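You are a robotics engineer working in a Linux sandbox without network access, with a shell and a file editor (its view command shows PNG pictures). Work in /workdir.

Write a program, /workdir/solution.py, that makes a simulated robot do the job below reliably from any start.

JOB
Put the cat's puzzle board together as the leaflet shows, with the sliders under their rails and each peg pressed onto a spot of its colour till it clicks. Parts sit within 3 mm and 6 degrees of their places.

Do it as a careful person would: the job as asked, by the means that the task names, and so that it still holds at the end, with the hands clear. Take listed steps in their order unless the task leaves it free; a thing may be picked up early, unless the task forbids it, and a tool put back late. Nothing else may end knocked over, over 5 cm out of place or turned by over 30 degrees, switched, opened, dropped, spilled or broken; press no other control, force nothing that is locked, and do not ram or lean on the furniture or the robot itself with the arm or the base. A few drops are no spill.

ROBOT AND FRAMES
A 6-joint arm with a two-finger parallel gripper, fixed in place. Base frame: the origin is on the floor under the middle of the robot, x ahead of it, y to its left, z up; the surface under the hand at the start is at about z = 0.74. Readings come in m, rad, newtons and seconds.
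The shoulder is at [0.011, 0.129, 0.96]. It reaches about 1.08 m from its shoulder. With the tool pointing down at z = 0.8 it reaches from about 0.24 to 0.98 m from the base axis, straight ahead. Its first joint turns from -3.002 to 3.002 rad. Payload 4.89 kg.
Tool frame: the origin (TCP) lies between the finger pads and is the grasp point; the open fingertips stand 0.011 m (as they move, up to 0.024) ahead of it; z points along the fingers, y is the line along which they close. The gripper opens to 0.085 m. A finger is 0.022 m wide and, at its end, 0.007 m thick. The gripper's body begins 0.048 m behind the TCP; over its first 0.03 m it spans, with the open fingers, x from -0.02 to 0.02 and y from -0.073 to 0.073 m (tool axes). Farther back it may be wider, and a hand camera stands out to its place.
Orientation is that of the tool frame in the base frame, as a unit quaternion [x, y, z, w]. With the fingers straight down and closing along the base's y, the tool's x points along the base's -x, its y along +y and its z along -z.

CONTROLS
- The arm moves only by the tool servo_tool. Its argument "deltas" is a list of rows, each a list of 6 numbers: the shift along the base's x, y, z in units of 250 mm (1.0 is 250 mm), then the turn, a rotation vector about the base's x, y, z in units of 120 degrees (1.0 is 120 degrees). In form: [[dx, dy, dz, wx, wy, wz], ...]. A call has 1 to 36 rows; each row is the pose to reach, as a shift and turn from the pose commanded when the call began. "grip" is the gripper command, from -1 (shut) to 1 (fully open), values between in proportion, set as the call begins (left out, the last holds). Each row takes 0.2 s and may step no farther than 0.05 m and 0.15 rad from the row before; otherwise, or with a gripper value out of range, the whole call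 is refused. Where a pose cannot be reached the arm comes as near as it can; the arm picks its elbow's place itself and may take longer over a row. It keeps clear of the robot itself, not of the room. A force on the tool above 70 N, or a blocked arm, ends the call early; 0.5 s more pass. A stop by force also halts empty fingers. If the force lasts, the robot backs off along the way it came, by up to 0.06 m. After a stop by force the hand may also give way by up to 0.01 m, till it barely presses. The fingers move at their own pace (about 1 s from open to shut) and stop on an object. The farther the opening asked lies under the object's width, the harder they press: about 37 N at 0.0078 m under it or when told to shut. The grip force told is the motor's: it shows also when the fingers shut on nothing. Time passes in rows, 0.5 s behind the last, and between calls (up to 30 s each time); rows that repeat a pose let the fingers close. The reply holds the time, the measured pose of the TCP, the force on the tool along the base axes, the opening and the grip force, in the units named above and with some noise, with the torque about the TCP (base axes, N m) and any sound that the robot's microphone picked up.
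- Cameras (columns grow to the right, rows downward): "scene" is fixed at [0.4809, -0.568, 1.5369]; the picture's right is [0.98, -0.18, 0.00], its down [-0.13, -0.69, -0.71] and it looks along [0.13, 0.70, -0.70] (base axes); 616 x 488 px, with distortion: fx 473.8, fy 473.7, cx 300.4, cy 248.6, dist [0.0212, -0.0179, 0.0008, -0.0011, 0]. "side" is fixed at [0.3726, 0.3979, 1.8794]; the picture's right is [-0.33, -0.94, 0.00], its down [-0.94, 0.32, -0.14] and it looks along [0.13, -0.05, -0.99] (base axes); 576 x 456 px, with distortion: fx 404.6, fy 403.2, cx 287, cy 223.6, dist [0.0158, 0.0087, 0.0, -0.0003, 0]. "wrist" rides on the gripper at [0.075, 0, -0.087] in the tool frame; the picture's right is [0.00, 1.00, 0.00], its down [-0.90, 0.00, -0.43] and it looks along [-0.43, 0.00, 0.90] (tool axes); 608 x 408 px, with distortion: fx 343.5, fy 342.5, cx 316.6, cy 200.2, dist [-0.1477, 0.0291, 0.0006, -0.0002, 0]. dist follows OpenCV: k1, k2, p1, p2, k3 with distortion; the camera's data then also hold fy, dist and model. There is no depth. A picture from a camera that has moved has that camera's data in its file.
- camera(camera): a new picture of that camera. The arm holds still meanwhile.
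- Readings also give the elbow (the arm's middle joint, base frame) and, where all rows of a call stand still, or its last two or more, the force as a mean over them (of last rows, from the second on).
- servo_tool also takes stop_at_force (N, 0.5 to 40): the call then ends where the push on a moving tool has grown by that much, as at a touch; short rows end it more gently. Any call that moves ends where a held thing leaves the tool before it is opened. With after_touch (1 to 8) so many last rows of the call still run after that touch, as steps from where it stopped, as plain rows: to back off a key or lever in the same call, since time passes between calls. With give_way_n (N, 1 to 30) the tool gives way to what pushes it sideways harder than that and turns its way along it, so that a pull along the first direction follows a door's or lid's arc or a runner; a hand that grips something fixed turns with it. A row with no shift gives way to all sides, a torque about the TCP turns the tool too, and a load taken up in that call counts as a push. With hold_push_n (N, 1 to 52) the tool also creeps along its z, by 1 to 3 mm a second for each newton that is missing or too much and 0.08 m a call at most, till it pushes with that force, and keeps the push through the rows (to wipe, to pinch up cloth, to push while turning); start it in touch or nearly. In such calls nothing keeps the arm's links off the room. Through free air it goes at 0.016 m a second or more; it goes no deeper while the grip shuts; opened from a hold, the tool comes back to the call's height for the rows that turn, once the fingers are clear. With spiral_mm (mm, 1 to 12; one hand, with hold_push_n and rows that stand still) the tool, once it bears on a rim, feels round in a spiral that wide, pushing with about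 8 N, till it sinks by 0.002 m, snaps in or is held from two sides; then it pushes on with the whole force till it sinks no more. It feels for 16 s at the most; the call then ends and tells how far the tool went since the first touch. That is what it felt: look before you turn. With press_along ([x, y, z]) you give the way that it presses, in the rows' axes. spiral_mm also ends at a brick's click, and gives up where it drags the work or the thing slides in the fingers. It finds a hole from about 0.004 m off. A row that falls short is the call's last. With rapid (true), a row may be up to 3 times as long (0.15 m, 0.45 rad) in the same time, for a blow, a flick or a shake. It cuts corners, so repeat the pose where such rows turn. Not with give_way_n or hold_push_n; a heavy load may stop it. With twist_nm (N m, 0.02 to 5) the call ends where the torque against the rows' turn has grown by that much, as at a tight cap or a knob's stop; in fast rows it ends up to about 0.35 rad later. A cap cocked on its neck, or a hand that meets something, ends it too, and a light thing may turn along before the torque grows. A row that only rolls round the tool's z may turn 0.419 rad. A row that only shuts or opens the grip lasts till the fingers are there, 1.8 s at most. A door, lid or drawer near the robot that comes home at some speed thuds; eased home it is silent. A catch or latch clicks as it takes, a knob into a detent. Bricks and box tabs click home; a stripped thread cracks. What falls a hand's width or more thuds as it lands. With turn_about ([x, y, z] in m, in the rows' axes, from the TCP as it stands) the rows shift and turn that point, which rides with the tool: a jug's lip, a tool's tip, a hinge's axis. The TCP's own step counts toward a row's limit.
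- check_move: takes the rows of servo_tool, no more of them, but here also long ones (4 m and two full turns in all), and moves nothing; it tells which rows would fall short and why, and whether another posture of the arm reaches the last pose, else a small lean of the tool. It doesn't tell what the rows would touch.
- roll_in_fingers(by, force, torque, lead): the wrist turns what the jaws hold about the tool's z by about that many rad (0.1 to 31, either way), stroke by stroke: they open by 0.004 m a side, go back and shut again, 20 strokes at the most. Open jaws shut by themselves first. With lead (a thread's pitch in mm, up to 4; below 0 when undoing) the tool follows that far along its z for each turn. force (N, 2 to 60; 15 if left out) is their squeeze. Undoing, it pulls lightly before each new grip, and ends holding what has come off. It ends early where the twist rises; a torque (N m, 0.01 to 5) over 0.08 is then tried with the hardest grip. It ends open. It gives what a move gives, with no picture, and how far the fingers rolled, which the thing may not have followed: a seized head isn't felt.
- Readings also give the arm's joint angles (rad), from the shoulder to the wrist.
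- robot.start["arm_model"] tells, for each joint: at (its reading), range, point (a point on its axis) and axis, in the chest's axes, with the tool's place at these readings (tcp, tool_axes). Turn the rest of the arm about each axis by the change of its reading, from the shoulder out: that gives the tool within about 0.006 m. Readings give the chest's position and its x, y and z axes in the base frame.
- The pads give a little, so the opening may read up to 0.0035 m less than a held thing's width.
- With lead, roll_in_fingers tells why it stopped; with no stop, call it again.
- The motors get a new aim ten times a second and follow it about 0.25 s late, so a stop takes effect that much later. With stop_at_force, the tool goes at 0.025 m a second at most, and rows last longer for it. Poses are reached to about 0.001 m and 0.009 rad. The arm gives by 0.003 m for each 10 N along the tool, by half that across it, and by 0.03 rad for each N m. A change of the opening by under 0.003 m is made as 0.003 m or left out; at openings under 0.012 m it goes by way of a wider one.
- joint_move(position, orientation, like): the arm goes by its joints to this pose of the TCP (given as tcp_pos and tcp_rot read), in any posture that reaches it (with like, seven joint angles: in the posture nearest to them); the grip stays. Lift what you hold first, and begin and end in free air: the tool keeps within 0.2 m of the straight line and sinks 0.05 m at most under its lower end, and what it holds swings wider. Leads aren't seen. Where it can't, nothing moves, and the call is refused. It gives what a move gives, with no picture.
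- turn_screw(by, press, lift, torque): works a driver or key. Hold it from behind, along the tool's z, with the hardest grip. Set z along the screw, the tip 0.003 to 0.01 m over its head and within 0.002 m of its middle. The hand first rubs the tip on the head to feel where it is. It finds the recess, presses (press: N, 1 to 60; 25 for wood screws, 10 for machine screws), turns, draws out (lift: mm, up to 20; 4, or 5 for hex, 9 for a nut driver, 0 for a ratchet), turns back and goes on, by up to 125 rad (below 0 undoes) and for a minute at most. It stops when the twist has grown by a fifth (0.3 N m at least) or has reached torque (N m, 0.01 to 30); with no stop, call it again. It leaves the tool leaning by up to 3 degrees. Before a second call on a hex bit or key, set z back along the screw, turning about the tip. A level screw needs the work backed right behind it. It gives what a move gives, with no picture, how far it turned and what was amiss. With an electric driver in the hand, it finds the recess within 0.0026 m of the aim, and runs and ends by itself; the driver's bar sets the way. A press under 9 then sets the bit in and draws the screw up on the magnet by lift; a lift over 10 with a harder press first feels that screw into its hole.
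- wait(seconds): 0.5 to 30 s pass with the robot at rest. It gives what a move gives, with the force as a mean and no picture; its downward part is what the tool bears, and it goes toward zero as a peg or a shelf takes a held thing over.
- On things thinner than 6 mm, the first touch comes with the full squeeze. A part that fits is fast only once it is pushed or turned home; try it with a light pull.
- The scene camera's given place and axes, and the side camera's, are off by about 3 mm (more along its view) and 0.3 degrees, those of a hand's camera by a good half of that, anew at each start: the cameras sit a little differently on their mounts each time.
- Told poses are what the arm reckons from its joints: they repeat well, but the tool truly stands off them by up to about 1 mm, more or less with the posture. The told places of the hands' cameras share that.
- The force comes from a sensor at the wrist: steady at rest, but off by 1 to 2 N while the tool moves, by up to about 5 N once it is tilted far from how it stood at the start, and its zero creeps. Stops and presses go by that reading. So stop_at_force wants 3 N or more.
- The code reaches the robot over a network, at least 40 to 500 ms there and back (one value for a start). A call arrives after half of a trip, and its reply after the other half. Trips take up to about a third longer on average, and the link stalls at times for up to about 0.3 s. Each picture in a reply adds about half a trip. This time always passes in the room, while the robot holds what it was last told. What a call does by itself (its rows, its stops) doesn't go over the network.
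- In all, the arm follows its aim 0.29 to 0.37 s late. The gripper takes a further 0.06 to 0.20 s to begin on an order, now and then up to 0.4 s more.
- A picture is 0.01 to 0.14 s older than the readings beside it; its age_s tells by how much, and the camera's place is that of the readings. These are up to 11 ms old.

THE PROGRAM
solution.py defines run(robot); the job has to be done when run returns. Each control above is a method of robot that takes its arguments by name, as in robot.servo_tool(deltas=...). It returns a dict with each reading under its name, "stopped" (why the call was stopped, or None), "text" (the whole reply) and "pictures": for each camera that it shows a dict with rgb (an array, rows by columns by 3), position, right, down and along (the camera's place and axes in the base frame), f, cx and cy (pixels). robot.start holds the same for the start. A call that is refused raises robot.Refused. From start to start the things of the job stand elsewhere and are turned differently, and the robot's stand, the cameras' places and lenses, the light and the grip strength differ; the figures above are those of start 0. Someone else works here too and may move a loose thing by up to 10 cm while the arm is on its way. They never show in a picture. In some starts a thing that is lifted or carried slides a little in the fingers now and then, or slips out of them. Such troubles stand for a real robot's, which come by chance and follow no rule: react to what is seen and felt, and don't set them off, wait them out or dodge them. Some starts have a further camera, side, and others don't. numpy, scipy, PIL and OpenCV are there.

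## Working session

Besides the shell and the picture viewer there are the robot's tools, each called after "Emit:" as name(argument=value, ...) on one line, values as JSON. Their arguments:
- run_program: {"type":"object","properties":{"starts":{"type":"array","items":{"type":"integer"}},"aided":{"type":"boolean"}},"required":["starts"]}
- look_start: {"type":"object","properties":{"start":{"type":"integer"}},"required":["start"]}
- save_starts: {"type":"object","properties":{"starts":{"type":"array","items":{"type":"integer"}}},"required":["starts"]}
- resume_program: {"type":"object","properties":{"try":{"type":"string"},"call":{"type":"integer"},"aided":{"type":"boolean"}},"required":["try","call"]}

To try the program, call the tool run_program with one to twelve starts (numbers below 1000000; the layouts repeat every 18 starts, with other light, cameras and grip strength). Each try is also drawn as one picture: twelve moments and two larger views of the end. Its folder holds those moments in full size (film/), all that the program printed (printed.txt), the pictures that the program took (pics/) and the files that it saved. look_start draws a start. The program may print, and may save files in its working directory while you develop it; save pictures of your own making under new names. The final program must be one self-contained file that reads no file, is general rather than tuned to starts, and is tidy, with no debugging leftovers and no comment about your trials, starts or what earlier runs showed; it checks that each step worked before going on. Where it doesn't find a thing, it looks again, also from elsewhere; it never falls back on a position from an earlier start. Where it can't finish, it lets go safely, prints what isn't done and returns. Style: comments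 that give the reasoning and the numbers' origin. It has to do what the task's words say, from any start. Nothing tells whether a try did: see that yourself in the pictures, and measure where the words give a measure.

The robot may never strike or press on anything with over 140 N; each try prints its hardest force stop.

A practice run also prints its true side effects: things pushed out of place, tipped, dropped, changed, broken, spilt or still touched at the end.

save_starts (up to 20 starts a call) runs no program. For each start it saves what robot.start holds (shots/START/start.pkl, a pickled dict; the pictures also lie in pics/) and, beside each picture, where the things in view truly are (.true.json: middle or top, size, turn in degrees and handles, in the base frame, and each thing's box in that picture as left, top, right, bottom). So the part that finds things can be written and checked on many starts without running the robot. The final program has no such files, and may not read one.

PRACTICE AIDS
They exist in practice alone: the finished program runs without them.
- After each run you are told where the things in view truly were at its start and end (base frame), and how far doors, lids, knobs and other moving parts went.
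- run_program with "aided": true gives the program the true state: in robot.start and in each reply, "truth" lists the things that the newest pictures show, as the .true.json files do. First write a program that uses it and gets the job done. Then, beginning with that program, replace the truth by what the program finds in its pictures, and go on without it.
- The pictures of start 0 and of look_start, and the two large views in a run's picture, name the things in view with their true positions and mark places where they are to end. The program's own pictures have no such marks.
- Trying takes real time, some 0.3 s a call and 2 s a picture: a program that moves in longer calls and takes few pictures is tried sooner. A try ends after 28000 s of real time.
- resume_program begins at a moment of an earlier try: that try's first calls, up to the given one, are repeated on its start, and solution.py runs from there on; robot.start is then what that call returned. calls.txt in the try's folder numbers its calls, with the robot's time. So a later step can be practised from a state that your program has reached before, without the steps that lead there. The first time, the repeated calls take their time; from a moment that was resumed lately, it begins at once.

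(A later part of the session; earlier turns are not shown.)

View /workdir/dev/v/p.png

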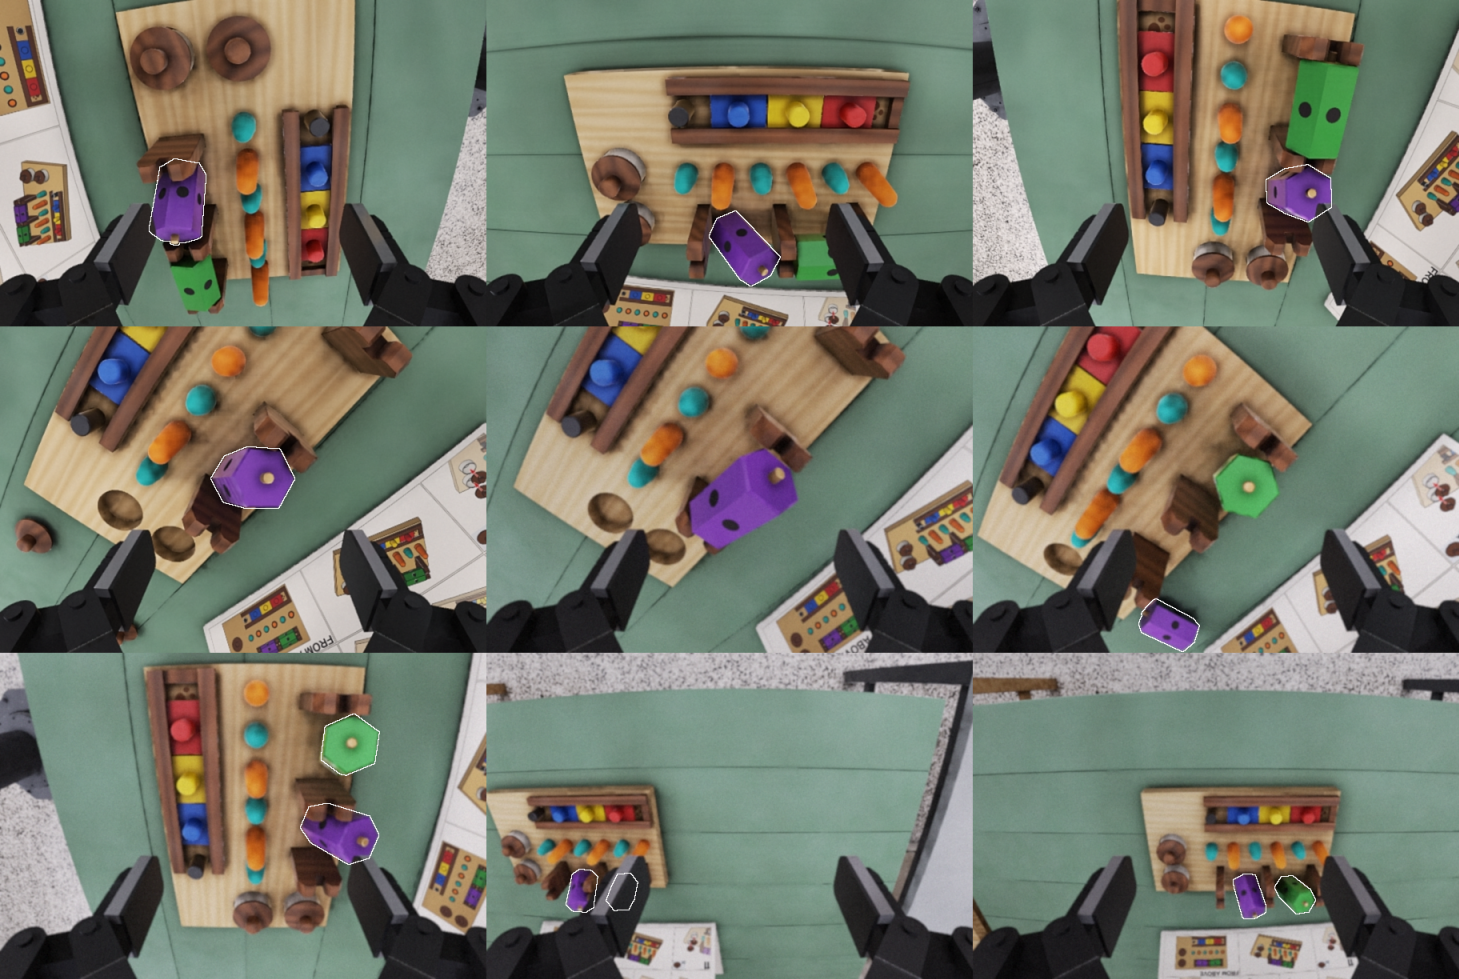

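```bash
cd /workdir; ls; ls dev dev/src; wc -l dev/src/*.py solution.py; cat dev/build.sh; ls runs | tail -30
```

```text
dev
pics
runs
shots
solution.py
start0
dev:
_all.py
board.pkl
build.sh
colours.py
debug.py
ed.py
fitboard.py
geo.py
held.py
lib.py
ls_truth.py
moved.py
rect.py
rep.py
shapes_fit.py
src
src_007
src_008
src_009
t0.py
t1.py
t10.py
t2.py
t3.py
t4.py
t5.py
t6.py
t7.py
t8.py
t9.py
tr.py
v
world10.pkl
world12.pkl
world13.pkl
world14.pkl
world16.pkl
world17.pkl
world2.pkl
world4.pkl
world5.pkl
world6.pkl
world7.pkl
world9.pkl
x1.py
x2.py
x3.py
x4.py
xlib.py

dev/src:
a_geometry.py
b_shapes.py
c_vision.py
d_world.py
e_arm.py
f_plan.py
g_job.py
    79 dev/src/a_geometry.py
   263 dev/src/b_shapes.py
   295 dev/src/c_vision.py
   358 dev/src/d_world.py
   183 dev/src/e_arm.py
   170 dev/src/f_plan.py
   421 dev/src/g_job.py
  1857 solution.py
  3626 total
#!/bin/sh
cd /workdir/dev
if [ "$1" = final ]; then cat src/*.py | grep -v '^ *note(' > ../solution.py; else cat src/*.py debug.py > ../solution.py; fi
python -c "import ast;ast.parse(open('/workdir/solution.py').read())" && wc -l ../solution.py
006_start17
006_start2
006_start4
006_start5
006_start6
006_start7
006_start9
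007_start17
008_start0
008_start1
008_start11
008_start14
008_start15
008_start3
008_start4
008_start7
008_start8
008_start9
009_start0
009_start10
009_start11
009_start12
009_start13
009_start14
009_start16
009_start2
009_start4
009_start5
009_start6
009_start8
```

```bash
cd /workdir; cat dev/src/g_job.py
```

```text
# ---------------------------------------------------------------- the job

DOWN = np.diag([-1.0, 1, -1])  # fingers straight down, camera on the robot's side
OVERHEAD = TABLE + 0.34  # the tool's height for surveys: above the leaflet and anything else on a table
OVER_PARTS = 0.1  # the empty hand travels this high, so it clears even an upright that someone has moved
CARRY_GAP = 32 * MM  # a part may slide down by a pad's width (22 mm) in the jaws before it falls out
# Shifts in the board's frame at which a part is tried again. A peg's mouth catches its stud from 1 mm off,
# and a drum has 1.2 mm of play at each end between its uprights.
PEG_HOPS = [heading(angle * DEG) * radius * MM for radius, first in ((1.6, 0), (2.8, 30)) for angle in range(first, 360, 60)]
DRUM_HOPS = [EX * shift * MM for shift in (1.5, -1.5, 3, -3)]
ROUNDS = 25  # moves and second looks allowed for each place; without setbacks it takes one to three


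class Job:
    def __init__(self, robot):
        self.robot, self.arm, self.world, self.camera = robot, Arm(robot), World(), Camera()
        self.hold = None  # the held part's pose in the tool frame
        self.empty = 0  # at a smaller opening than this the jaws have lost it
        self.doubt = None  # where something has gone wrong and needs a second look
        self.looks = 0  # second looks so far
        self.trying = None  # the tool's pose for the grip or the release that is under way

    # ------------------------------------------------------------ looking

    def cloud(self):
        """Points on all that moves with the tool; empty jaws open fully on the way, to clear the camera's view."""
        held = self.world.held
        if held:
            return np.vstack([hand_cloud(self.arm.opening), apply(self.hold, held.kind.skin[::3])])
        return hand_cloud(self.arm.opening, OPEN)

    def picture_from(self, goal, relief):
        """Travels to a pose, or to as near above it as there is room for, and takes a picture."""
        arm, held, cloud = self.arm, self.world.held, self.cloud()
        # A part is carried low, since it may slip out.
        options = {"gap": CARRY_GAP} if held else {"opening": OPEN, "floor": OVER_PARTS}
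        arm.travel(arm.lifted(arm.reachable(goal), relief, cloud, 15 * MM), relief, cloud, pause=1, **options)
        return self.picture()

    def picture(self):
        arm = self.arm
        view = View(self.robot.camera(camera="wrist")["pictures"]["wrist"], self.camera, arm.opening)
        arm.pose = pose(arm.pose[:3, 3], view.tool[:3, :3])
        arm.aim = turned(arm.aim, 0.3 * turn_between(arm.aim, arm.pose), arm.aim[:3, 3])
        if self.world.held:
            self.world.held.pose = view.tool @ self.hold
        return view

    def overview(self, middle):
        """Six pictures from overhead that cover the table round a point."""
        self.arm.rise(max(OVERHEAD - self.arm.pose[2, 3], 0))
        side, nothing = np.sign(self.arm.pose[1, 3] - middle[1]) or 1, Relief(World())
        return [self.picture_from(pose((middle[0] + dx, middle[1] + side * dy, OVERHEAD), DOWN), nothing)
                for dx, dy in ((-0.17, 0.33), (-0.17, 0), (-0.17, -0.33), (0.03, -0.33), (0.03, 0), (0.03, 0.33))]

    def look_round(self, point, distance=0.32, rolls=(-85, 0, 85)):
        """Pictures of a point from several sides: the camera swings round as the tool rolls."""
        relief = Relief(self.world)
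        goals = [pose(point - axes @ (LENS + distance * LENS_AXES[:, 2]), axes)
                 for axes in (turn(EZ * roll * DEG) @ DOWN for roll in rolls)]
        last_joint = self.arm.linkage.solve(np.array([self.arm.aim, goals[0], goals[-1]]))[0][:, 5]
        order = 1 if abs(last_joint[1] - last_joint[0]) < abs(last_joint[2] - last_joint[0]) else -1
        return [self.picture_from(goal, relief) for goal in goals[::order]]

    def survey(self):
        """Finds the board, the table and the parts, and calibrates the hand camera on the board."""
        fixed = [View(picture, Camera()) for name, picture in self.robot.start["pictures"].items() if name != "wrist"]
        guess = find_board(fixed)
        middles = [np.array([0.75, y]) for y in (0, 0.4, -0.4)]  # three sweeps cover all that the arm reaches
        for middle in middles if guess is None else [guess[:3, 3]] + middles:
            self.camera.mount = np.eye(4)
            world = self.world = World()
            views = self.overview(middle)
            world.board = find_board(views)
            if world.board is None:
                continue
            world.map_table(views)
            close = self.look_round(world.board[:3, 3])
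            rough = fit_board(world.board, close, [], reaches=(12, 8, 5))[0]
            world.board = calibrate(self.camera, rough, views + close)
            note("survey", "", world.board, fit_board(world.board, close, [])[1], *self.camera.mount[:3, 3] / MM)
            if fit_board(world.board, close, [])[1] > 0.7:
                world.search(views + close)
                return
        raise Trouble("the board is nowhere to be seen")

    def look_again(self):
        """After a setback: looks at the board, frees the hand, looks round where it happened and, for what
        is still missing, further afield. Each time the camera stands a little differently."""
        arm, world = self.arm, self.world
        self.looks += 1
        swing = np.sin(2.4 * self.looks)  # steps by the golden angle never repeat
        rolls = np.array([-85, 0, 85]) + 25 * swing
        if world.held and arm.opening < self.empty:
            world.parts.remove(world.held)
            world.held = None
        if world.held:
            self.draw_off_board()
        arm.rise(np.clip(TABLE + 0.2 - arm.pose[2, 3], 0, 0.1))
        try:
            world.review_board(self.look_round(world.board[:3, 3], rolls=rolls))
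        except Trouble:
            world.review_board(self.overview(world.board[:3, 3]))
        if world.held:
            self.put_aside()
        views = self.look_round(np.r_[self.doubt[:2], TABLE], rolls=rolls)
        if world.on_board(self.doubt):
            world.review_board(views)
        world.update(views)
        if world.missing():
            world.update(self.overview(world.board[:3, 3] + (0.05 * swing, 0.15 * swing, 0)))
        self.doubt = None

    # ------------------------------------------------------------ taking and setting down

    def pick(self, part, move):
        arm, world = self.arm, self.world
        part.pose = move.start
        tool = part.pose @ move.grip
        world.update([self.picture_from(shifted(tool, -BACK * tool[:3, 2]), Relief(world))])
        if part not in world.parts or np.linalg.norm(part.pose[:3, 3] - move.start[:3, 3]) > 8 * MM:
            raise Trouble(f"the {part.kind.name} is no longer where it was")
        note("pick", part.kind.name, part.pose @ move.grip, tool)
        tool, opening = part.pose @ move.grip, min(move.width + PLAY, OPEN)
        if Relief(world, without=[part]).headroom(apply(tool, hand_cloud(opening)), Relief.TIGHT) < -MM:
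            raise Trouble(f"something is in the way of the {part.kind.name}")
        arm.set_jaws(opening)
        relief, cloud = Relief(world), hand_cloud(opening)
        arm.travel(arm.lifted(shifted(tool, EZ * 5 * MM), relief, cloud, 6 * MM), relief, cloud, gap=6 * MM)
        if arm.feel(tool, force=7) and arm.pose[2, 3] > tool[2, 3] + 2.5 * MM:
            raise Trouble(f"the fingers met something on the way to the {part.kind.name}")
        # The cup's thin wall gets about half of the full squeeze.
        asked = move.width - 4 * MM if part.kind is CUP else 0
        self.empty = max(asked + MM, 0.6 * move.width - 3 * MM)
        arm.set_jaws(asked)
        if not self.empty < arm.opening < move.width + 3 * MM:
            arm.set_jaws(opening)
            raise Trouble(f"the jaws didn't get the {part.kind.name}")
        world.held, self.hold = part, inverse(arm.pose) @ part.pose
        self.hold[1, 3] = inverse(move.grip)[1, 3]  # the jaws draw the part into their middle

    def draw_off_board(self):
        """Over the board, lifts the held part the first bit by feel: were it fast, the board would come with it."""
        arm, world, part = self.arm, self.world, self.world.held
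        part.pose = arm.pose @ self.hold
        if not world.on_board(part.middle):
            return
        arm.ease()
        start = arm.aim
        if arm.feel(arm.reachable(shifted(start, EZ * 20 * MM)), force=4):
            arm.move(start)
            self.let_go(next((place for place in world.open_places() if part.kind in PEGS and place.kind is part.kind and
                              np.linalg.norm((world.board @ place.pose - part.pose)[:3, 3]) < 8 * MM), None))
            raise Trouble(f"the {part.kind.name} is fast to the board")

    def carry(self, T):
        """Brings the held part over pose T and looks at what is below; returns that view."""
        arm, world, part = self.arm, self.world, self.world.held
        view = self.picture_from(shifted(T @ inverse(self.hold), EZ * HOVER), Relief(world))
        if arm.opening < self.empty:
            raise Trouble(f"the {part.kind.name} has slipped out")
        if world.on_board(T[:3, 3]):
            world.track_board([view])
        world.update([view])
        return view

    def let_go(self, place=None):
        """Opens the jaws and rises; the part stays where they held it, or in a place."""
        arm, world, part = self.arm, self.world, self.world.held
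        part.pose, part.place = world.board @ place.pose if place else arm.pose @ self.hold, place
        world.held = None
        arm.set_jaws(min(arm.opening + PLAY + 2 * MM, OPEN))
        arm.rise(25 * MM)

    def set_down(self, T):
        arm, part = self.arm, self.world.held
        self.carry(T)
        if Relief(self.world).headroom(apply(T, part.kind.skin), Relief.TIGHT) < -2 * MM:
            raise Trouble("the free spot has been taken")
        # However the part may have shifted in the jaws, it or the fingers touch the table before they open.
        tool = T @ inverse(self.hold)
        room = apply(tool, hand_cloud(arm.opening))[:, 2].min() - TABLE
        arm.feel(shifted(tool, -EZ * (room + 4 * MM)), force=5)
        note("down", "", arm.pose, tool)
        self.let_go()
        part.pose = T
        if part.kind.squat and T[2, 2] > 0.7:
            part.pose = part.kind.lying(turn(swing_to(T[:3, 2], EZ)) @ T[:3, :3], np.r_[part.middle[:2], TABLE])

    def put_aside(self):
        """Sets the held part down, so that it can be looked at and taken afresh."""
        part = self.world.held
        planner = Planner(self.arm.linkage, self.world, part, (inverse(self.hold)[None], np.array([self.arm.opening]), 0))
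        move = planner.move_to_table(0, [part.pose], part.middle)
        if move is None:
            raise Trouble(f"there is no room to set the {part.kind.name} down")
        self.set_down(move.end)

    # ------------------------------------------------------------ putting in

    def tool_for(self, seat, offset):
        """The tool's pose that has the held part this far from its seat, both given in the board's frame."""
        return self.world.board @ shifted(seat, offset) @ inverse(self.hold)

    def slide_in(self, place, seat):
        arm, world, part = self.arm, self.world, self.world.held
        if not world.in_track(part):
            self.carry(world.board @ shifted(seat, place.way))
            if not arm.feel(self.tool_for(seat, place.way - EZ * 5 * MM), force=4):
                raise Trouble("the slider doesn't come down on the board")
        # It bears on the board now, which tells how it really sits in the jaws.
        offset = apply(inverse(world.board), (arm.pose @ self.hold)[:3, 3]) - seat[:3, 3]
        note("touch", offset / MM)
        self.hold = inverse(arm.pose) @ shifted(arm.pose @ self.hold, -EZ * offset[2])
        # It goes in half way up the 1.5 mm of play that it has under the rails.
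        float_ = EZ * 0.7 * MM
        arm.follow([self.tool_for(seat, offset * EX + float_)])
        goal = self.tool_for(seat, float_)
        arm.feel(goal, force=6)
        note("slid", "", arm.pose, goal)
        self.let_go(place if np.linalg.norm(arm.pose[:3, 3] - goal[:3, 3]) < 2.5 * MM else None)

    def line_up(self, place, seat):
        """Brings the held part over its place; returns its seat, as the last look has it.

        Pegs and drums have to be true to a millimetre. Seen in one picture with what they go on, the
        errors of the camera and the arm cancel.
        """
        world, part = self.world, self.world.held
        view = self.carry(world.board @ shifted(seat, place.way))
        self.arm.clicked = False
        if part.kind in DRUMS:
            upright = min((other for other in world.parts if other.kind is UPRIGHT and other.place),
                          key=lambda other: np.linalg.norm(other.middle - view.eye[:3, 3]))
            T, agreement = fit_part(UPRIGHT, upright.pose, [view], world.solids(without=upright), FLAT / 7 * (1, 1, 0, 0, 0, 0))
            note("upright", "", T, upright.pose, agreement)
            if agreement > 0.5:
                seat = shifted(seat, (T - upright.pose)[:3, 3] @ world.board[:3, :3])
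        if part.kind in PEGS + DRUMS:
            T, agreement = fit_held(part.kind, part.pose, view)
            shift = apply(T, part.kind.middle) - part.middle
            note("held", "", T, part.pose, agreement, *shift @ view.tool[:3, :3] / MM)
            if agreement < 0.55 or np.linalg.norm(shift) > 3 * MM:
                raise Trouble(f"the {part.kind.name} has shifted in the jaws")
            self.hold = shifted(self.hold, shift @ view.tool[:3, :3])
        self.arm.move(self.tool_for(seat, place.way + EZ * HOVER))
        return seat

    def height(self, seat):
        """How far the held part is above its seat."""
        return self.arm.pose[2, 3] - self.tool_for(seat, 0 * EZ)[2, 3]

    def lower(self, seat, shift=0 * EZ):
        """Lowers the held part over its seat till it bears on something."""
        if not self.arm.feel(self.tool_for(seat, shift - EZ * 10 * MM), force=5):
            raise Trouble(f"the {self.world.held.kind.name} meets nothing at its place")
        note("touch", "", self.arm.pose, self.tool_for(seat, 0 * EZ))

    def hop_in(self, seat, hops, height):
        """Lowers the held part, here and then at each of the hops, till it gets below a height over its seat.
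        Dragging it round in a spiral would swing it in the jaws."""
        arm, hops = self.arm, list(hops)
        self.lower(seat)
        while self.height(seat) > height and not arm.clicked:
            if not hops:
                raise Trouble(f"the {self.world.held.kind.name} doesn't find its way in")
            hop, up = hops.pop(0), EZ * 5 * MM
            arm.follow([shifted(arm.aim, up), self.tool_for(seat, hop + EZ * self.height(seat) + up)])
            self.lower(seat, hop)

    def hang_in(self, place, seat):
        """A drum goes down between two uprights till its axle lies in their notches."""
        self.hop_in(self.line_up(place, seat), DRUM_HOPS, 3 * MM)
        self.let_go(place)

    def sink_in(self, place, seat):
        """The pin, an upright, a cup or a cover goes into its hole."""
        arm, seat = self.arm, self.line_up(place, seat)
        self.lower(seat)
        first, depth = self.height(seat), place.way[2]
        if first > 2.5 * MM:
            # It stands on the rim, or it has slid down in the jaws and is in already.
            arm.push(10, spiral_mm=3)
            last = self.height(seat)
            note("pushed", round(last / MM, 1))
            if arm.opening < self.empty:
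                raise Trouble(f"the {place.kind.name} has slipped out")
            if not (last < max(depth - 8 * MM, 3 * MM) or first - last > 0.6 * depth or arm.is_caught()):
                raise Trouble(f"the {place.kind.name} doesn't find its way in")
        self.let_go(place)

    def snap_on(self, place, seat):
        """A peg stands 9.5 mm high on top of its stud, and 6 mm high once its mouth is over it."""
        arm, peg, seat = self.arm, self.world.held, self.line_up(place, seat)
        self.hop_in(seat, PEG_HOPS, 8 * MM)
        if self.height(seat) < 1.5 * MM and not arm.clicked:
            raise Trouble(f"the {peg.kind.name} has missed its stud")
        # Aiming 12 mm too deep makes some 30 N; beyond that the peg only slides in the jaws.
        arm.feel(shifted(arm.aim, -EZ * (self.height(seat) + 12 * MM)), force=40)
        note("pressed", arm.clicked, arm.pose, self.tool_for(seat, 0 * EZ))
        if arm.clicked:
            self.let_go(place)
        else:
            self.let_go()
            peg.pose = self.world.board @ place.pose
            self.press(peg, place)

    def press(self, peg, place):
        """Presses on a peg's head with the shut fingers, which can't slide down it as the open ones do."""
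        arm = self.arm
        axes = arm.aim[:3, :3]
        tool = pose(apply(peg.pose, EZ * peg.kind.height) - axes[:, 2] * tip_lead(0), axes)
        arm.move(shifted(tool, EZ * 25 * MM))
        arm.set_jaws(0)
        arm.feel(shifted(tool, -EZ * 5 * MM), force=6)
        note("head", "", arm.pose, tool)
        if arm.pose[2, 3] > tool[2, 3] - 2 * MM:  # any lower, and there is no peg under them
            arm.push(52)  # the most that the robot holds; a push fit may take 45 N
        note("head pressed", arm.clicked, arm.pose, tool)
        peg.place = place if arm.clicked else None
        arm.rise(25 * MM)

    # ------------------------------------------------------------ the steps in their order

    def choose(self, place):
        """The part to take next and its move. If others box it in, one of those has to go first."""
        world, linkage = self.world, self.arm.linkage
        loose = [part for part in world.parts if not part.place]
        wanted = sorted((part for part in loose if part.kind is place.kind),
                        key=lambda part: np.linalg.norm(part.middle - self.arm.pose[:3, 3]) - world.on_board(part.middle))
        for part in wanted:
            move = Planner(linkage, world, part).first_move(place)
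            if move:
                return part, move
        for part in wanted:
            ends = np.array([part.middle, (world.board @ place.pose)[:3, 3]])
            gaps = {other: np.linalg.norm(other.middle - ends, axis=1).min()
                    for other in loose if other is not part and not world.in_track(other)}
            others = sorted((other for other in gaps if gaps[other] < 0.15), key=gaps.get)
            # The nearest few whose absence opens a route; the last of them is certainly in the way.
            count = next((n for n in range(1, len(others) + 1)
                          if Planner(linkage, world, part, without=others[:n]).first_move(place)), 0)
            for other in others[:count][::-1]:
                move = Planner(linkage, world, other).clearing_move()
                if move:
                    return other, move
        raise Trouble(f"no {place.kind.name} can be " + ("got at" if wanted else "found"))

    def advance(self, place):
        """Makes one move towards filling a place."""
        world = self.world
        part, move = self.choose(place)
        note("move", part.kind.name, move)
        kind, seat = part.kind, inverse(world.board) @ move.end
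        put_in = (self.slide_in if kind in SLIDERS else self.snap_on if kind in PEGS else
                  self.hang_in if kind in DRUMS else self.sink_in)
        self.trying = move.start @ move.grip
        self.pick(part, move)
        if not world.in_track(part):
            self.draw_off_board()
        self.trying = move.end @ move.grip
        if not move.last:
            self.set_down(move.end)
            return
        put_in(place, seat)
        views = self.look_round(part.middle, 0.19, (-50, 50))
        world.track_board(views)
        if part.place:
            world.check_seat(part, views)
        if not part.place:
            raise Trouble(f"the {part.kind.name} doesn't sit in its place")

    def work(self):
        self.survey()
        world, rounds = self.world, Counter()
        if world.missing():
            self.doubt = world.board[:3, 3]
        while True:
            place = next(iter(world.open_places()), None)
            rounds[place] += 1
            self.trying = None
            if rounds[place] > ROUNDS:
                raise Trouble("too many setbacks")
            try:
                if self.doubt is not None:
                    self.look_again()
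                elif place:
                    self.advance(place)
                else:
                    world.review_board(self.look_round(world.board[:3, 3], 0.3))
                    if not world.open_places():
                        return
                    self.doubt = world.board[:3, 3]
            except Trouble as why:
                print("Setback:", why)
                self.doubt = self.arm.pose[:3, 3]
                world.failed += [] if self.trying is None else [self.trying]

    def leave(self):
        """Ends with the jaws empty and the hand well above everything."""
        arm = self.arm
        if self.world.held:
            try:
                self.put_aside()
            except Trouble:
                arm.feel(shifted(arm.aim, EZ * (TABLE - arm.aim[2, 3])), force=5)
                arm.set_jaws(min(arm.opening + PLAY, OPEN))
        arm.rise(max(OVERHEAD - arm.pose[2, 3], 0))


def run(robot):
    job = Job(robot)
    for stage in job.work, job.leave:
        try:
            stage()
        except Trouble as why:
            print("Stopped:", why)
    left = [place.kind.name for place in job.world.open_places()]
    print("Not put in: " + ", ".join(left) if left else "The puzzle is put together.")
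```

```bash
cd /workdir; cat dev/src/a_geometry.py dev/src/b_shapes.py
```

```text
from collections import Counter, namedtuple
from functools import lru_cache
from itertools import product

import cv2
import numpy as np
from scipy.ndimage import distance_transform_edt, label, maximum_filter1d
from scipy.optimize import least_squares
from scipy.spatial import ConvexHull
from scipy.spatial.transform import Rotation

MM = 0.001
DEG = np.pi / 180
EX, EY, EZ = np.eye(3)
TABLE = 0.74  # height of the table top, given with the task


class Trouble(Exception):
    """A step did not work out; the caller looks again and decides anew."""


# ---------------------------------------------------------------- poses

def unit(v):
    v = np.asarray(v, float)
    return v / np.maximum(np.linalg.norm(v, axis=-1, keepdims=True), 1e-12)


def turn(vector):
    return Rotation.from_rotvec(vector).as_matrix()


def pose(place=(0, 0, 0), axes=np.eye(3)):
    T = np.eye(4)
    T[:3, :3], T[:3, 3] = axes, place
    return T


def inverse(T):
    return pose(-T[:3, :3].T @ T[:3, 3], T[:3, :3].T)


def apply(T, points):
    """Points through one pose, or through each of a stack of poses."""
    if np.ndim(points) == 1:
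        return T[..., :3, :3] @ points + T[..., :3, 3]
    return points @ np.swapaxes(T[..., :3, :3], -1, -2) + T[..., None, :3, 3]


def shifted(T, by):
    T = T.copy()
    T[..., :3, 3] += by
    return T


def turned(T, vector, about):
    R = turn(vector)
    return pose(about - R @ about, R) @ T


def turn_between(A, B):
    """Rotation vector, in base axes, that takes pose A's axes to pose B's."""
    return Rotation.from_matrix(B[:3, :3] @ A[:3, :3].T).as_rotvec()


def swing_to(a, b):
    """Rotation vector of the shortest turn from direction a to direction b."""
    axis = np.cross(a, b)
    if np.linalg.norm(axis) < 1e-9:
        axis = np.cross(a, EX if abs(a[0]) < 0.9 else EY)
    return unit(axis) * np.arccos(np.clip(a @ b, -1, 1))


def blend(A, B, share):
    return pose(A[:3, 3] + share * (B[:3, 3] - A[:3, 3]), turn(share * turn_between(A, B)) @ A[:3, :3])


def heading(angle):
    return np.array([np.cos(angle), np.sin(angle), 0.0])


# ---------------------------------------------------------------- colours
# Colours are told apart by log(red / green) and log(blue / green), counted from the table's own
# green, which takes out the camera's colour cast. Each runs from a pale to a deep end; the ends
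# were read off hand-camera pictures. Neutral ones are split by brightness afterwards.

(UNSEEN, BENCH, WOOD, BROWN, WHITE, GREY, BLACK, CLAY,
 RED, YELLOW, BLUE, TEAL, ORANGE, GREEN, PURPLE) = range(15)
HUES = {
    BENCH: ((0.04, 0.03), (-0.20, 0.0)), WHITE: ((0.17, 0.12), (0.26, 0.24)),
    WOOD: ((0.26, 0.0), (0.48, -0.33)), BROWN: ((0.40, 0.10), (0.70, -0.24)),
    CLAY: ((0.88, -0.27), (1.05, -0.40)), RED: ((1.05, 0.14), (2.0, 0.05)),
    YELLOW: ((0.28, -0.75), (0.45, -2.5)), ORANGE: ((0.58, -0.70), (0.90, -0.95)),
    BLUE: ((-0.18, 0.50), (-0.70, 1.05)), TEAL: ((-0.75, 0.11), (-1.5, 0.13)),
    GREEN: ((-0.28, -0.25), (-0.90, -0.85)), PURPLE: ((0.52, 0.56), (1.0, 1.3))}
HUE_SPAN, HUE_STEP = 2.5, 0.01


def hue_chart():
    """The nearest colour for each cell of a grid over the two log ratios."""
    steps = np.arange(-HUE_SPAN, HUE_SPAN, HUE_STEP) + HUE_STEP / 2
    grid = np.stack(np.meshgrid(steps, steps, indexing="ij"), -1)
    distances = []
    for pale, deep in np.array(list(HUES.values())):
        share = np.clip((grid - pale) @ (deep - pale) / np.sum((deep - pale) ** 2), 0, 1)
        distances.append(np.linalg.norm(grid - pale - share[..., None] * (deep - pale), axis=-1))
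    return np.array(list(HUES), np.uint8)[np.argmin(distances, 0)]


HUE_CHART = hue_chart()


# ---------------------------------------------------------------- shapes
# All sizes are in mm and were measured in close-ups by the hand camera. A shape is a union of
# convex pieces, each given by its corners; a part's origin is the middle of its foot, z is up.

def lathe(*profile, sides=32):
    """Round piece from (radius, height) pairs."""
    a = np.arange(sides) * 2 * np.pi / sides
    return np.vstack([np.c_[r * np.cos(a), r * np.sin(a), np.full(sides, z)] for r, z in profile]) * MM


def block(xs, ys, zs):
    return np.array([(x, y, z) for x in xs for y in ys for z in zs], float) * MM


def slab(xs, outline):
    """Piece that has the same (y, z) outline at both x."""
    return np.array([(x, y, z) for x in xs for y, z in outline], float) * MM


def skin(pieces, gap):
    """Points on the faces of convex pieces, about `gap` apart."""
    points = []
    for piece in pieces:
        for a, b, c in piece[ConvexHull(piece).simplices]:
            n = int(max(np.linalg.norm(b - a), np.linalg.norm(c - a), np.linalg.norm(c - b)) / gap * 1.5) + 1
            i, j = np.triu_indices(n + 1)
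            points.append(a + np.outer(i / n, b - a) + np.outer((n - j) / n, c - a))
    points = np.vstack(points)
    return points[np.unique(np.round(points / gap), axis=0, return_index=True)[1]]


def walls(pieces):
    """Per piece the planes (normal, offset) of its faces."""
    planes = [ConvexHull(piece).equations for piece in pieces]
    return [p[np.unique(np.round(p, 4), axis=0, return_index=True)[1]] for p in planes]


def distance_to(planes, points):
    """Distance of each point from a shape, below 0 inside; it errs on the short side at corners."""
    return np.min([(points @ p[:, :3].T + p[:, 3]).max(-1) for p in planes], 0)


class Kind:
    """What is known of one sort of part.

    rests: turns (axis, degrees) from upright to each way it can lie on a flat top, upright first.
    holds: where the jaws can take it, as a height on its axis and the line along which they close.
    flips: turns about its middle that leave it looking the same; round parts also spin about z.
    squat: whether it falls back on its foot when let go at a slant of 40 degrees.
    """

    def __init__(self, name, colours, pieces, rests, holds, flips=(), spins=False, squat=False):
        self.name, self.colours, self.pieces, self.holds = name, colours, pieces, holds
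        self.spins, self.squat = spins, squat
        self.corners = np.vstack(pieces)
        self.height = self.corners[:, 2].max()
        self.middle = EZ * self.height / 2
        self.radius = np.linalg.norm(self.corners - self.middle, axis=1).max()
        self.skin = skin(pieces, 2 * MM)
        self.planes = walls(pieces)
        self.rests = [turn(axis * angle * DEG) for axis, angle in [(EZ, 0), *rests]]
        self.alike = np.array([turned(pose(axes=turn(EZ * spin * DEG)), flip, self.middle)
                               for flip in [np.zeros(3), *flips] for spin in range(0, 360 if spins else 1, 15)])
        # Probes lie a little inside the skin, so that they show the part's colour from any side.
        # Those of the crown lie on what faces up, where the board's colour isn't reflected.
        spread, top = (points[np.linspace(0, len(points) - 1, 48).astype(int)] for points in
                       (self.skin, self.skin[distance_to(self.planes, self.skin + EZ * 3 * MM) > 1.5 * MM]))
        self.probes = spread + 2 * MM * unit(self.skin.mean(0) - spread)
        self.crown = top + 2 * MM * unit(top.mean(0) - top)
        self.own = np.isin(np.arange(PURPLE + 1), colours)

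    def headings(self, axes, degrees):
        """These axes, turned about the vertical in steps, as far as that makes a difference."""
        if self.spins and abs(axes[2, 2]) > 0.99:
            return [axes]
        return [turn(EZ * angle * DEG) @ axes for angle in range(0, 360, degrees)]

    def is_flat(self, T):
        """Whether this pose is one in which it lies on a flat top, as against leaning on something."""
        return np.max((T @ self.alike)[:, 2, :3] @ np.array(self.rests)[:, 2].T) > np.cos(1.5 * DEG)

    def lying(self, axes, spot):
        """Pose with these axes, the middle over the spot and the lowest corner level with it."""
        T = pose(spot - axes @ self.middle, axes)
        T[2, 3] = spot[2] - (self.corners @ axes[2]).min()
        return T


def slider(colour_name, colour):
    plate = np.vstack([block((-25, 25), (-16, 16), (0, 5.5)), block((-21, 21), (-20, 20), (0, 5.5))])
    holds = [(19, heading(angle * DEG)) for angle in range(0, 180, 15)] + [(3, EX), (3, EY)]
    return Kind(colour_name + " slider", [colour], [plate, lathe((9.6, 5), (9.6, 22.5), (7.5, 25.6))],
                [(EX, 120), (EY, 129), (EX, 180)], holds, flips=[EZ * np.pi], squat=True)


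def peg(name, colour, height, lean, holds):
    shape = lathe((11, 0), (11, 12), (8, height - 5), (6.1, height - 2), (3, height), sides=24)
    # Where a lying peg is hard to get at, the jaws may also close on it askew, or on its two ends.
    lying = turn(EY * lean * DEG)
    askew = [(11, heading(angle * DEG) @ lying) for angle in (42, 55, 70, 110, 125, 138)] + [(height / 2, lying[0])]
    return Kind(name, [colour], [shape], [(EY, lean), (EX, 180)], [(z, EY) for z in holds] + askew, spins=True)


def drum(colour_name, colour):
    pieces = [lathe((19.2, -32.9), (22, -31.3), (22, 31.3), (19.2, 32.9), sides=6),
              lathe((3.3, -39.4), (3.3, 39.4), sides=8)]
    flips = [(Rotation.from_rotvec(EX * k * 60 * DEG) * Rotation.from_rotvec(EZ * j * np.pi)).as_rotvec()
             for k in range(6) for j in range(2)]
    return Kind(colour_name + " drum", [colour], [p[:, [2, 0, 1]] + EZ * 19.05 * MM for p in pieces], [],
                [(19, EY), (19, EX)], flips[1:])


HORN = np.array([(4.7, 70), (4.7, 79), (8.2, 85), (15, 85), (21.8, 75.5), (21.8, 70)])
SLIDERS = [slider("red", RED), slider("yellow", YELLOW), slider("blue", BLUE)]
PIN = Kind("stop pin", [BLACK, GREY], [lathe((8.2, 0), (9, 1.2), (9, 40.8), (7.8, 42))], [(EY, 90)],
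           [(36, EY), (28, EY), (21, EY)], flips=[EX * np.pi], spins=True)
PEGS = [peg("teal peg", TEAL, 34, 100, (11.5, 14)), peg("orange peg", ORANGE, 58, 94, (14, 22))]
UPRIGHT = Kind("upright", [BROWN], [block((-6.9, 6.9), (-21.8, 21.8), (0, 70)), slab((-6.9, 6.9), HORN),
                                    slab((-6.9, 6.9), HORN * (-1, 1))], [(EY, 90), (EX, 90)],
               list(product((62, 45), (EX, EY))), flips=[EZ * np.pi])
DRUMS = [drum("purple", PURPLE), drum("green", GREEN)]
CUP = Kind("cup", [WHITE, GREY], [lathe((22, 0), (23, 1.5), (23, 36))], [(EY, 90), (EX, 180)],
           [(28, EY), (18, EY)], spins=True)
COVER = Kind("cover", [BROWN], [lathe((19, 0), (19, 6)), lathe((25, 6), (25, 9.6)),
                                lathe((9.6, 9), (9.6, 26.7), (7.3, 29.8))], [(EY, 130), (EX, 180)],
             [(22, EY), (8, EY)], spins=True, squat=True)
KINDS = [*SLIDERS, PIN, *PEGS, UPRIGHT, *DRUMS, CUP, COVER]

# The board's origin is the middle of its underside; x runs towards the cup wells and y towards
# the slots for the uprights.
BOARD_TOP = 24
HOLE_DEPTH = 17  # of the slots, the wells and the pin's hole
TRACK_Y, MOUTH_X, PIN_X = -64, 60, 48
STUDS = [(-135 + 37 * i, 2) for i in range(6)]  # orange spots at even i, teal ones at odd i
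STUD_HEIGHT = 9
SLOTS = [(-128 + 82 * i, 64) for i in range(3)]
WELLS = [(118, 62), (118, -2)]
RAILS = [block((-156, MOUTH_X), ys, (BOARD_TOP, 35)) for ys in ((-94, -79), (-49, -34))]
BOARD = [block((-160, 160), (-100, 100), (0, BOARD_TOP)), *RAILS, block((-156, -144), (-79, -49), (BOARD_TOP, 32)),
         *[block((x - 3, x + 3), (y - 3, y + 3), (BOARD_TOP, BOARD_TOP + STUD_HEIGHT)) for x, y in STUDS]]
BOARD_SKIN, BOARD_PLANES = skin(BOARD, 2.5 * MM), walls(BOARD)
RINGS = [*[(well, 23.6) for well in WELLS], ((PIN_X, TRACK_Y), 9.2), *[(stud, 8.75) for stud in STUDS]]  # holes, spots
# What on the board could be taken for a part: the coloured spots, and the dark rails and holes.
SPOTS = [lathe((radius, BOARD_TOP)) + np.r_[centre, 0] * MM for centre, radius in RINGS]
MARKS = [*BOARD[1:], *SPOTS, *[block((x - 7, x + 7), (y - 22, y + 22), (BOARD_TOP,)) for x, y in SLOTS]]


class Place:
    """Where a part belongs. `way` is the shift (mm) from there back to where it enters its hole or track."""

    def __init__(self, kind, x, y, z, way):
        self.kind, self.pose, self.way = kind, pose(np.array([x, y, BOARD_TOP + z]) * MM), np.array(way) * MM


# The leaflet's steps 2 to 11, in their order. Its view from above has the sliders side by side in
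# the middle of their track, and the purple drum nearer to the cups.
PLACES = [*[Place(kind, -103.2 + 50.5 * i, TRACK_Y, 0, (193 - 50.5 * i, 0, 0)) for i, kind in enumerate(SLIDERS)],
          Place(PIN, PIN_X, TRACK_Y, -HOLE_DEPTH, (0, 0, HOLE_DEPTH)),
          *[Place(PEGS[1 - i % 2], *STUDS[i], 0, (0, 0, STUD_HEIGHT)) for i in (1, 3, 5, 0, 2, 4)],
          *[Place(UPRIGHT, *slot, -HOLE_DEPTH, (0, 0, HOLE_DEPTH)) for slot in SLOTS],
          *[Place(kind, SLOTS[1 - i][0] + 41, SLOTS[0][1], 37, (0, 0, 35)) for i, kind in enumerate(DRUMS)],
          *[Place(CUP, *well, -HOLE_DEPTH, (0, 0, HOLE_DEPTH)) for well in WELLS],
          *[Place(COVER, *well, 13, (0, 0, 6)) for well in WELLS]]


def board_edges():
    """Points on the edges in the board's top face, and the ways from the pale wood across them."""
    points, ways = [], []

    def line(a, b, way):
        for p in np.linspace(a, b, int(np.linalg.norm(np.subtract(a, b)) / 4) + 2):
            points.append(p)
            ways.append(way)

    line((-156, 100.1), (156, 100.1), (0, 1))
    line((66, -100.1), (156, -100.1), (0, -1))
    line((160.1, -96), (160.1, 96), (1, 0))
    line((-160.1, -26), (-160.1, 96), (-1, 0))
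    for x, y in SLOTS:
        for s in (-1, 1):
            line((x - 4.5, y + 22.2 * s), (x + 4.5, y + 22.2 * s), (0, -s))
            line((x + 7.1 * s, y - 19), (x + 7.1 * s, y + 19), (-s, 0))
    for centre, radius in RINGS:
        for a in np.linspace(0, 2 * np.pi, int(radius * 1.7), endpoint=False):
            points.append(centre + radius * heading(a)[:2])
            ways.append(-heading(a)[:2])
    return np.c_[points, np.full(len(points), BOARD_TOP)] * MM, np.c_[ways, np.zeros(len(ways))]


BOARD_EDGES, BOARD_EDGE_WAYS = board_edges()
BOARD_RIM = np.any(np.abs(BOARD_EDGES[:, :2]) > np.array([160, 100]) * MM, 1)

# The leaflet is an A3 card that leans back by 30 degrees on a stand; its origin is the middle of
# its lower edge, and x points to its back.
LEAFLET = [np.vstack([block((0, 185), (-210, 210), (0,)), block((149, 160), (-210, 210), (257,))])]
LEAFLET_SKIN, LEAFLET_PLANES = skin(LEAFLET, 5 * MM), walls(LEAFLET)


# ---------------------------------------------------------------- the hand

OPEN = 0.085
LENS = np.array([0.075, 0, -0.0868])  # the hand camera in the tool frame, given with the task
LENS_AXES = Rotation.from_matrix(np.array([[0, 1, 0], [-0.9025, 0, -0.4308], [-0.4308, 0, 0.9025]]).T).as_matrix()


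def tip_lead(opening):
    """How far the fingertips stand ahead of the TCP: they swing on links 57.5 mm long, which
    gives the task's 11 mm when open and 24 mm when shut."""
    return np.sqrt(0.0575 ** 2 - (opening / 2 - 0.0057) ** 2) - 0.033


@lru_cache(None)
def hand_shape(opening_mm):
    """Convex pieces of the hand in the tool frame (fingers first), and their planes."""
    h, tip = opening_mm / 2, tip_lead(opening_mm * MM) / MM
    finger = [block((-11, 11), (h, h + 7.5), (tip - 38, tip)),
              slab((-13, 13), [(h + 2, tip - 8), (h + 10.5, tip - 8), (h + 30, tip - 47), (h + 30, tip - 57),
                               (h + 2, tip - 52)]),
              slab((-19.5, 19.5), [(h + 3, tip - 39), (h + 13, tip - 41), (20, -82), (7, -76)]),
              slab((-12, 12), [(h + 31, tip - 46), (h + 20, tip - 50), (25, -85), (68, -93), (67, -60)])]
    body = [block((-30, 30), (-38, 38), (-90, -64)), lathe((42, -300), (42, -84), sides=8),
            block((-15, 15), (-15, 15), (-28, 2)) @ LENS_AXES.T + LENS,
            np.vstack([block((72, 84), (-6, 6), (-112, -100)), block((35,), (-6, 6), (-140, -125))]),
            block((-60, -35), (-22, 22), (-132, -88))]
    pieces = [p * (1, side, 1) for p in finger for side in (1, -1)] + body
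    return pieces, walls(pieces)


def hand(opening):
    return hand_shape(int(round(np.clip(opening, 0, OPEN) / MM)))
```

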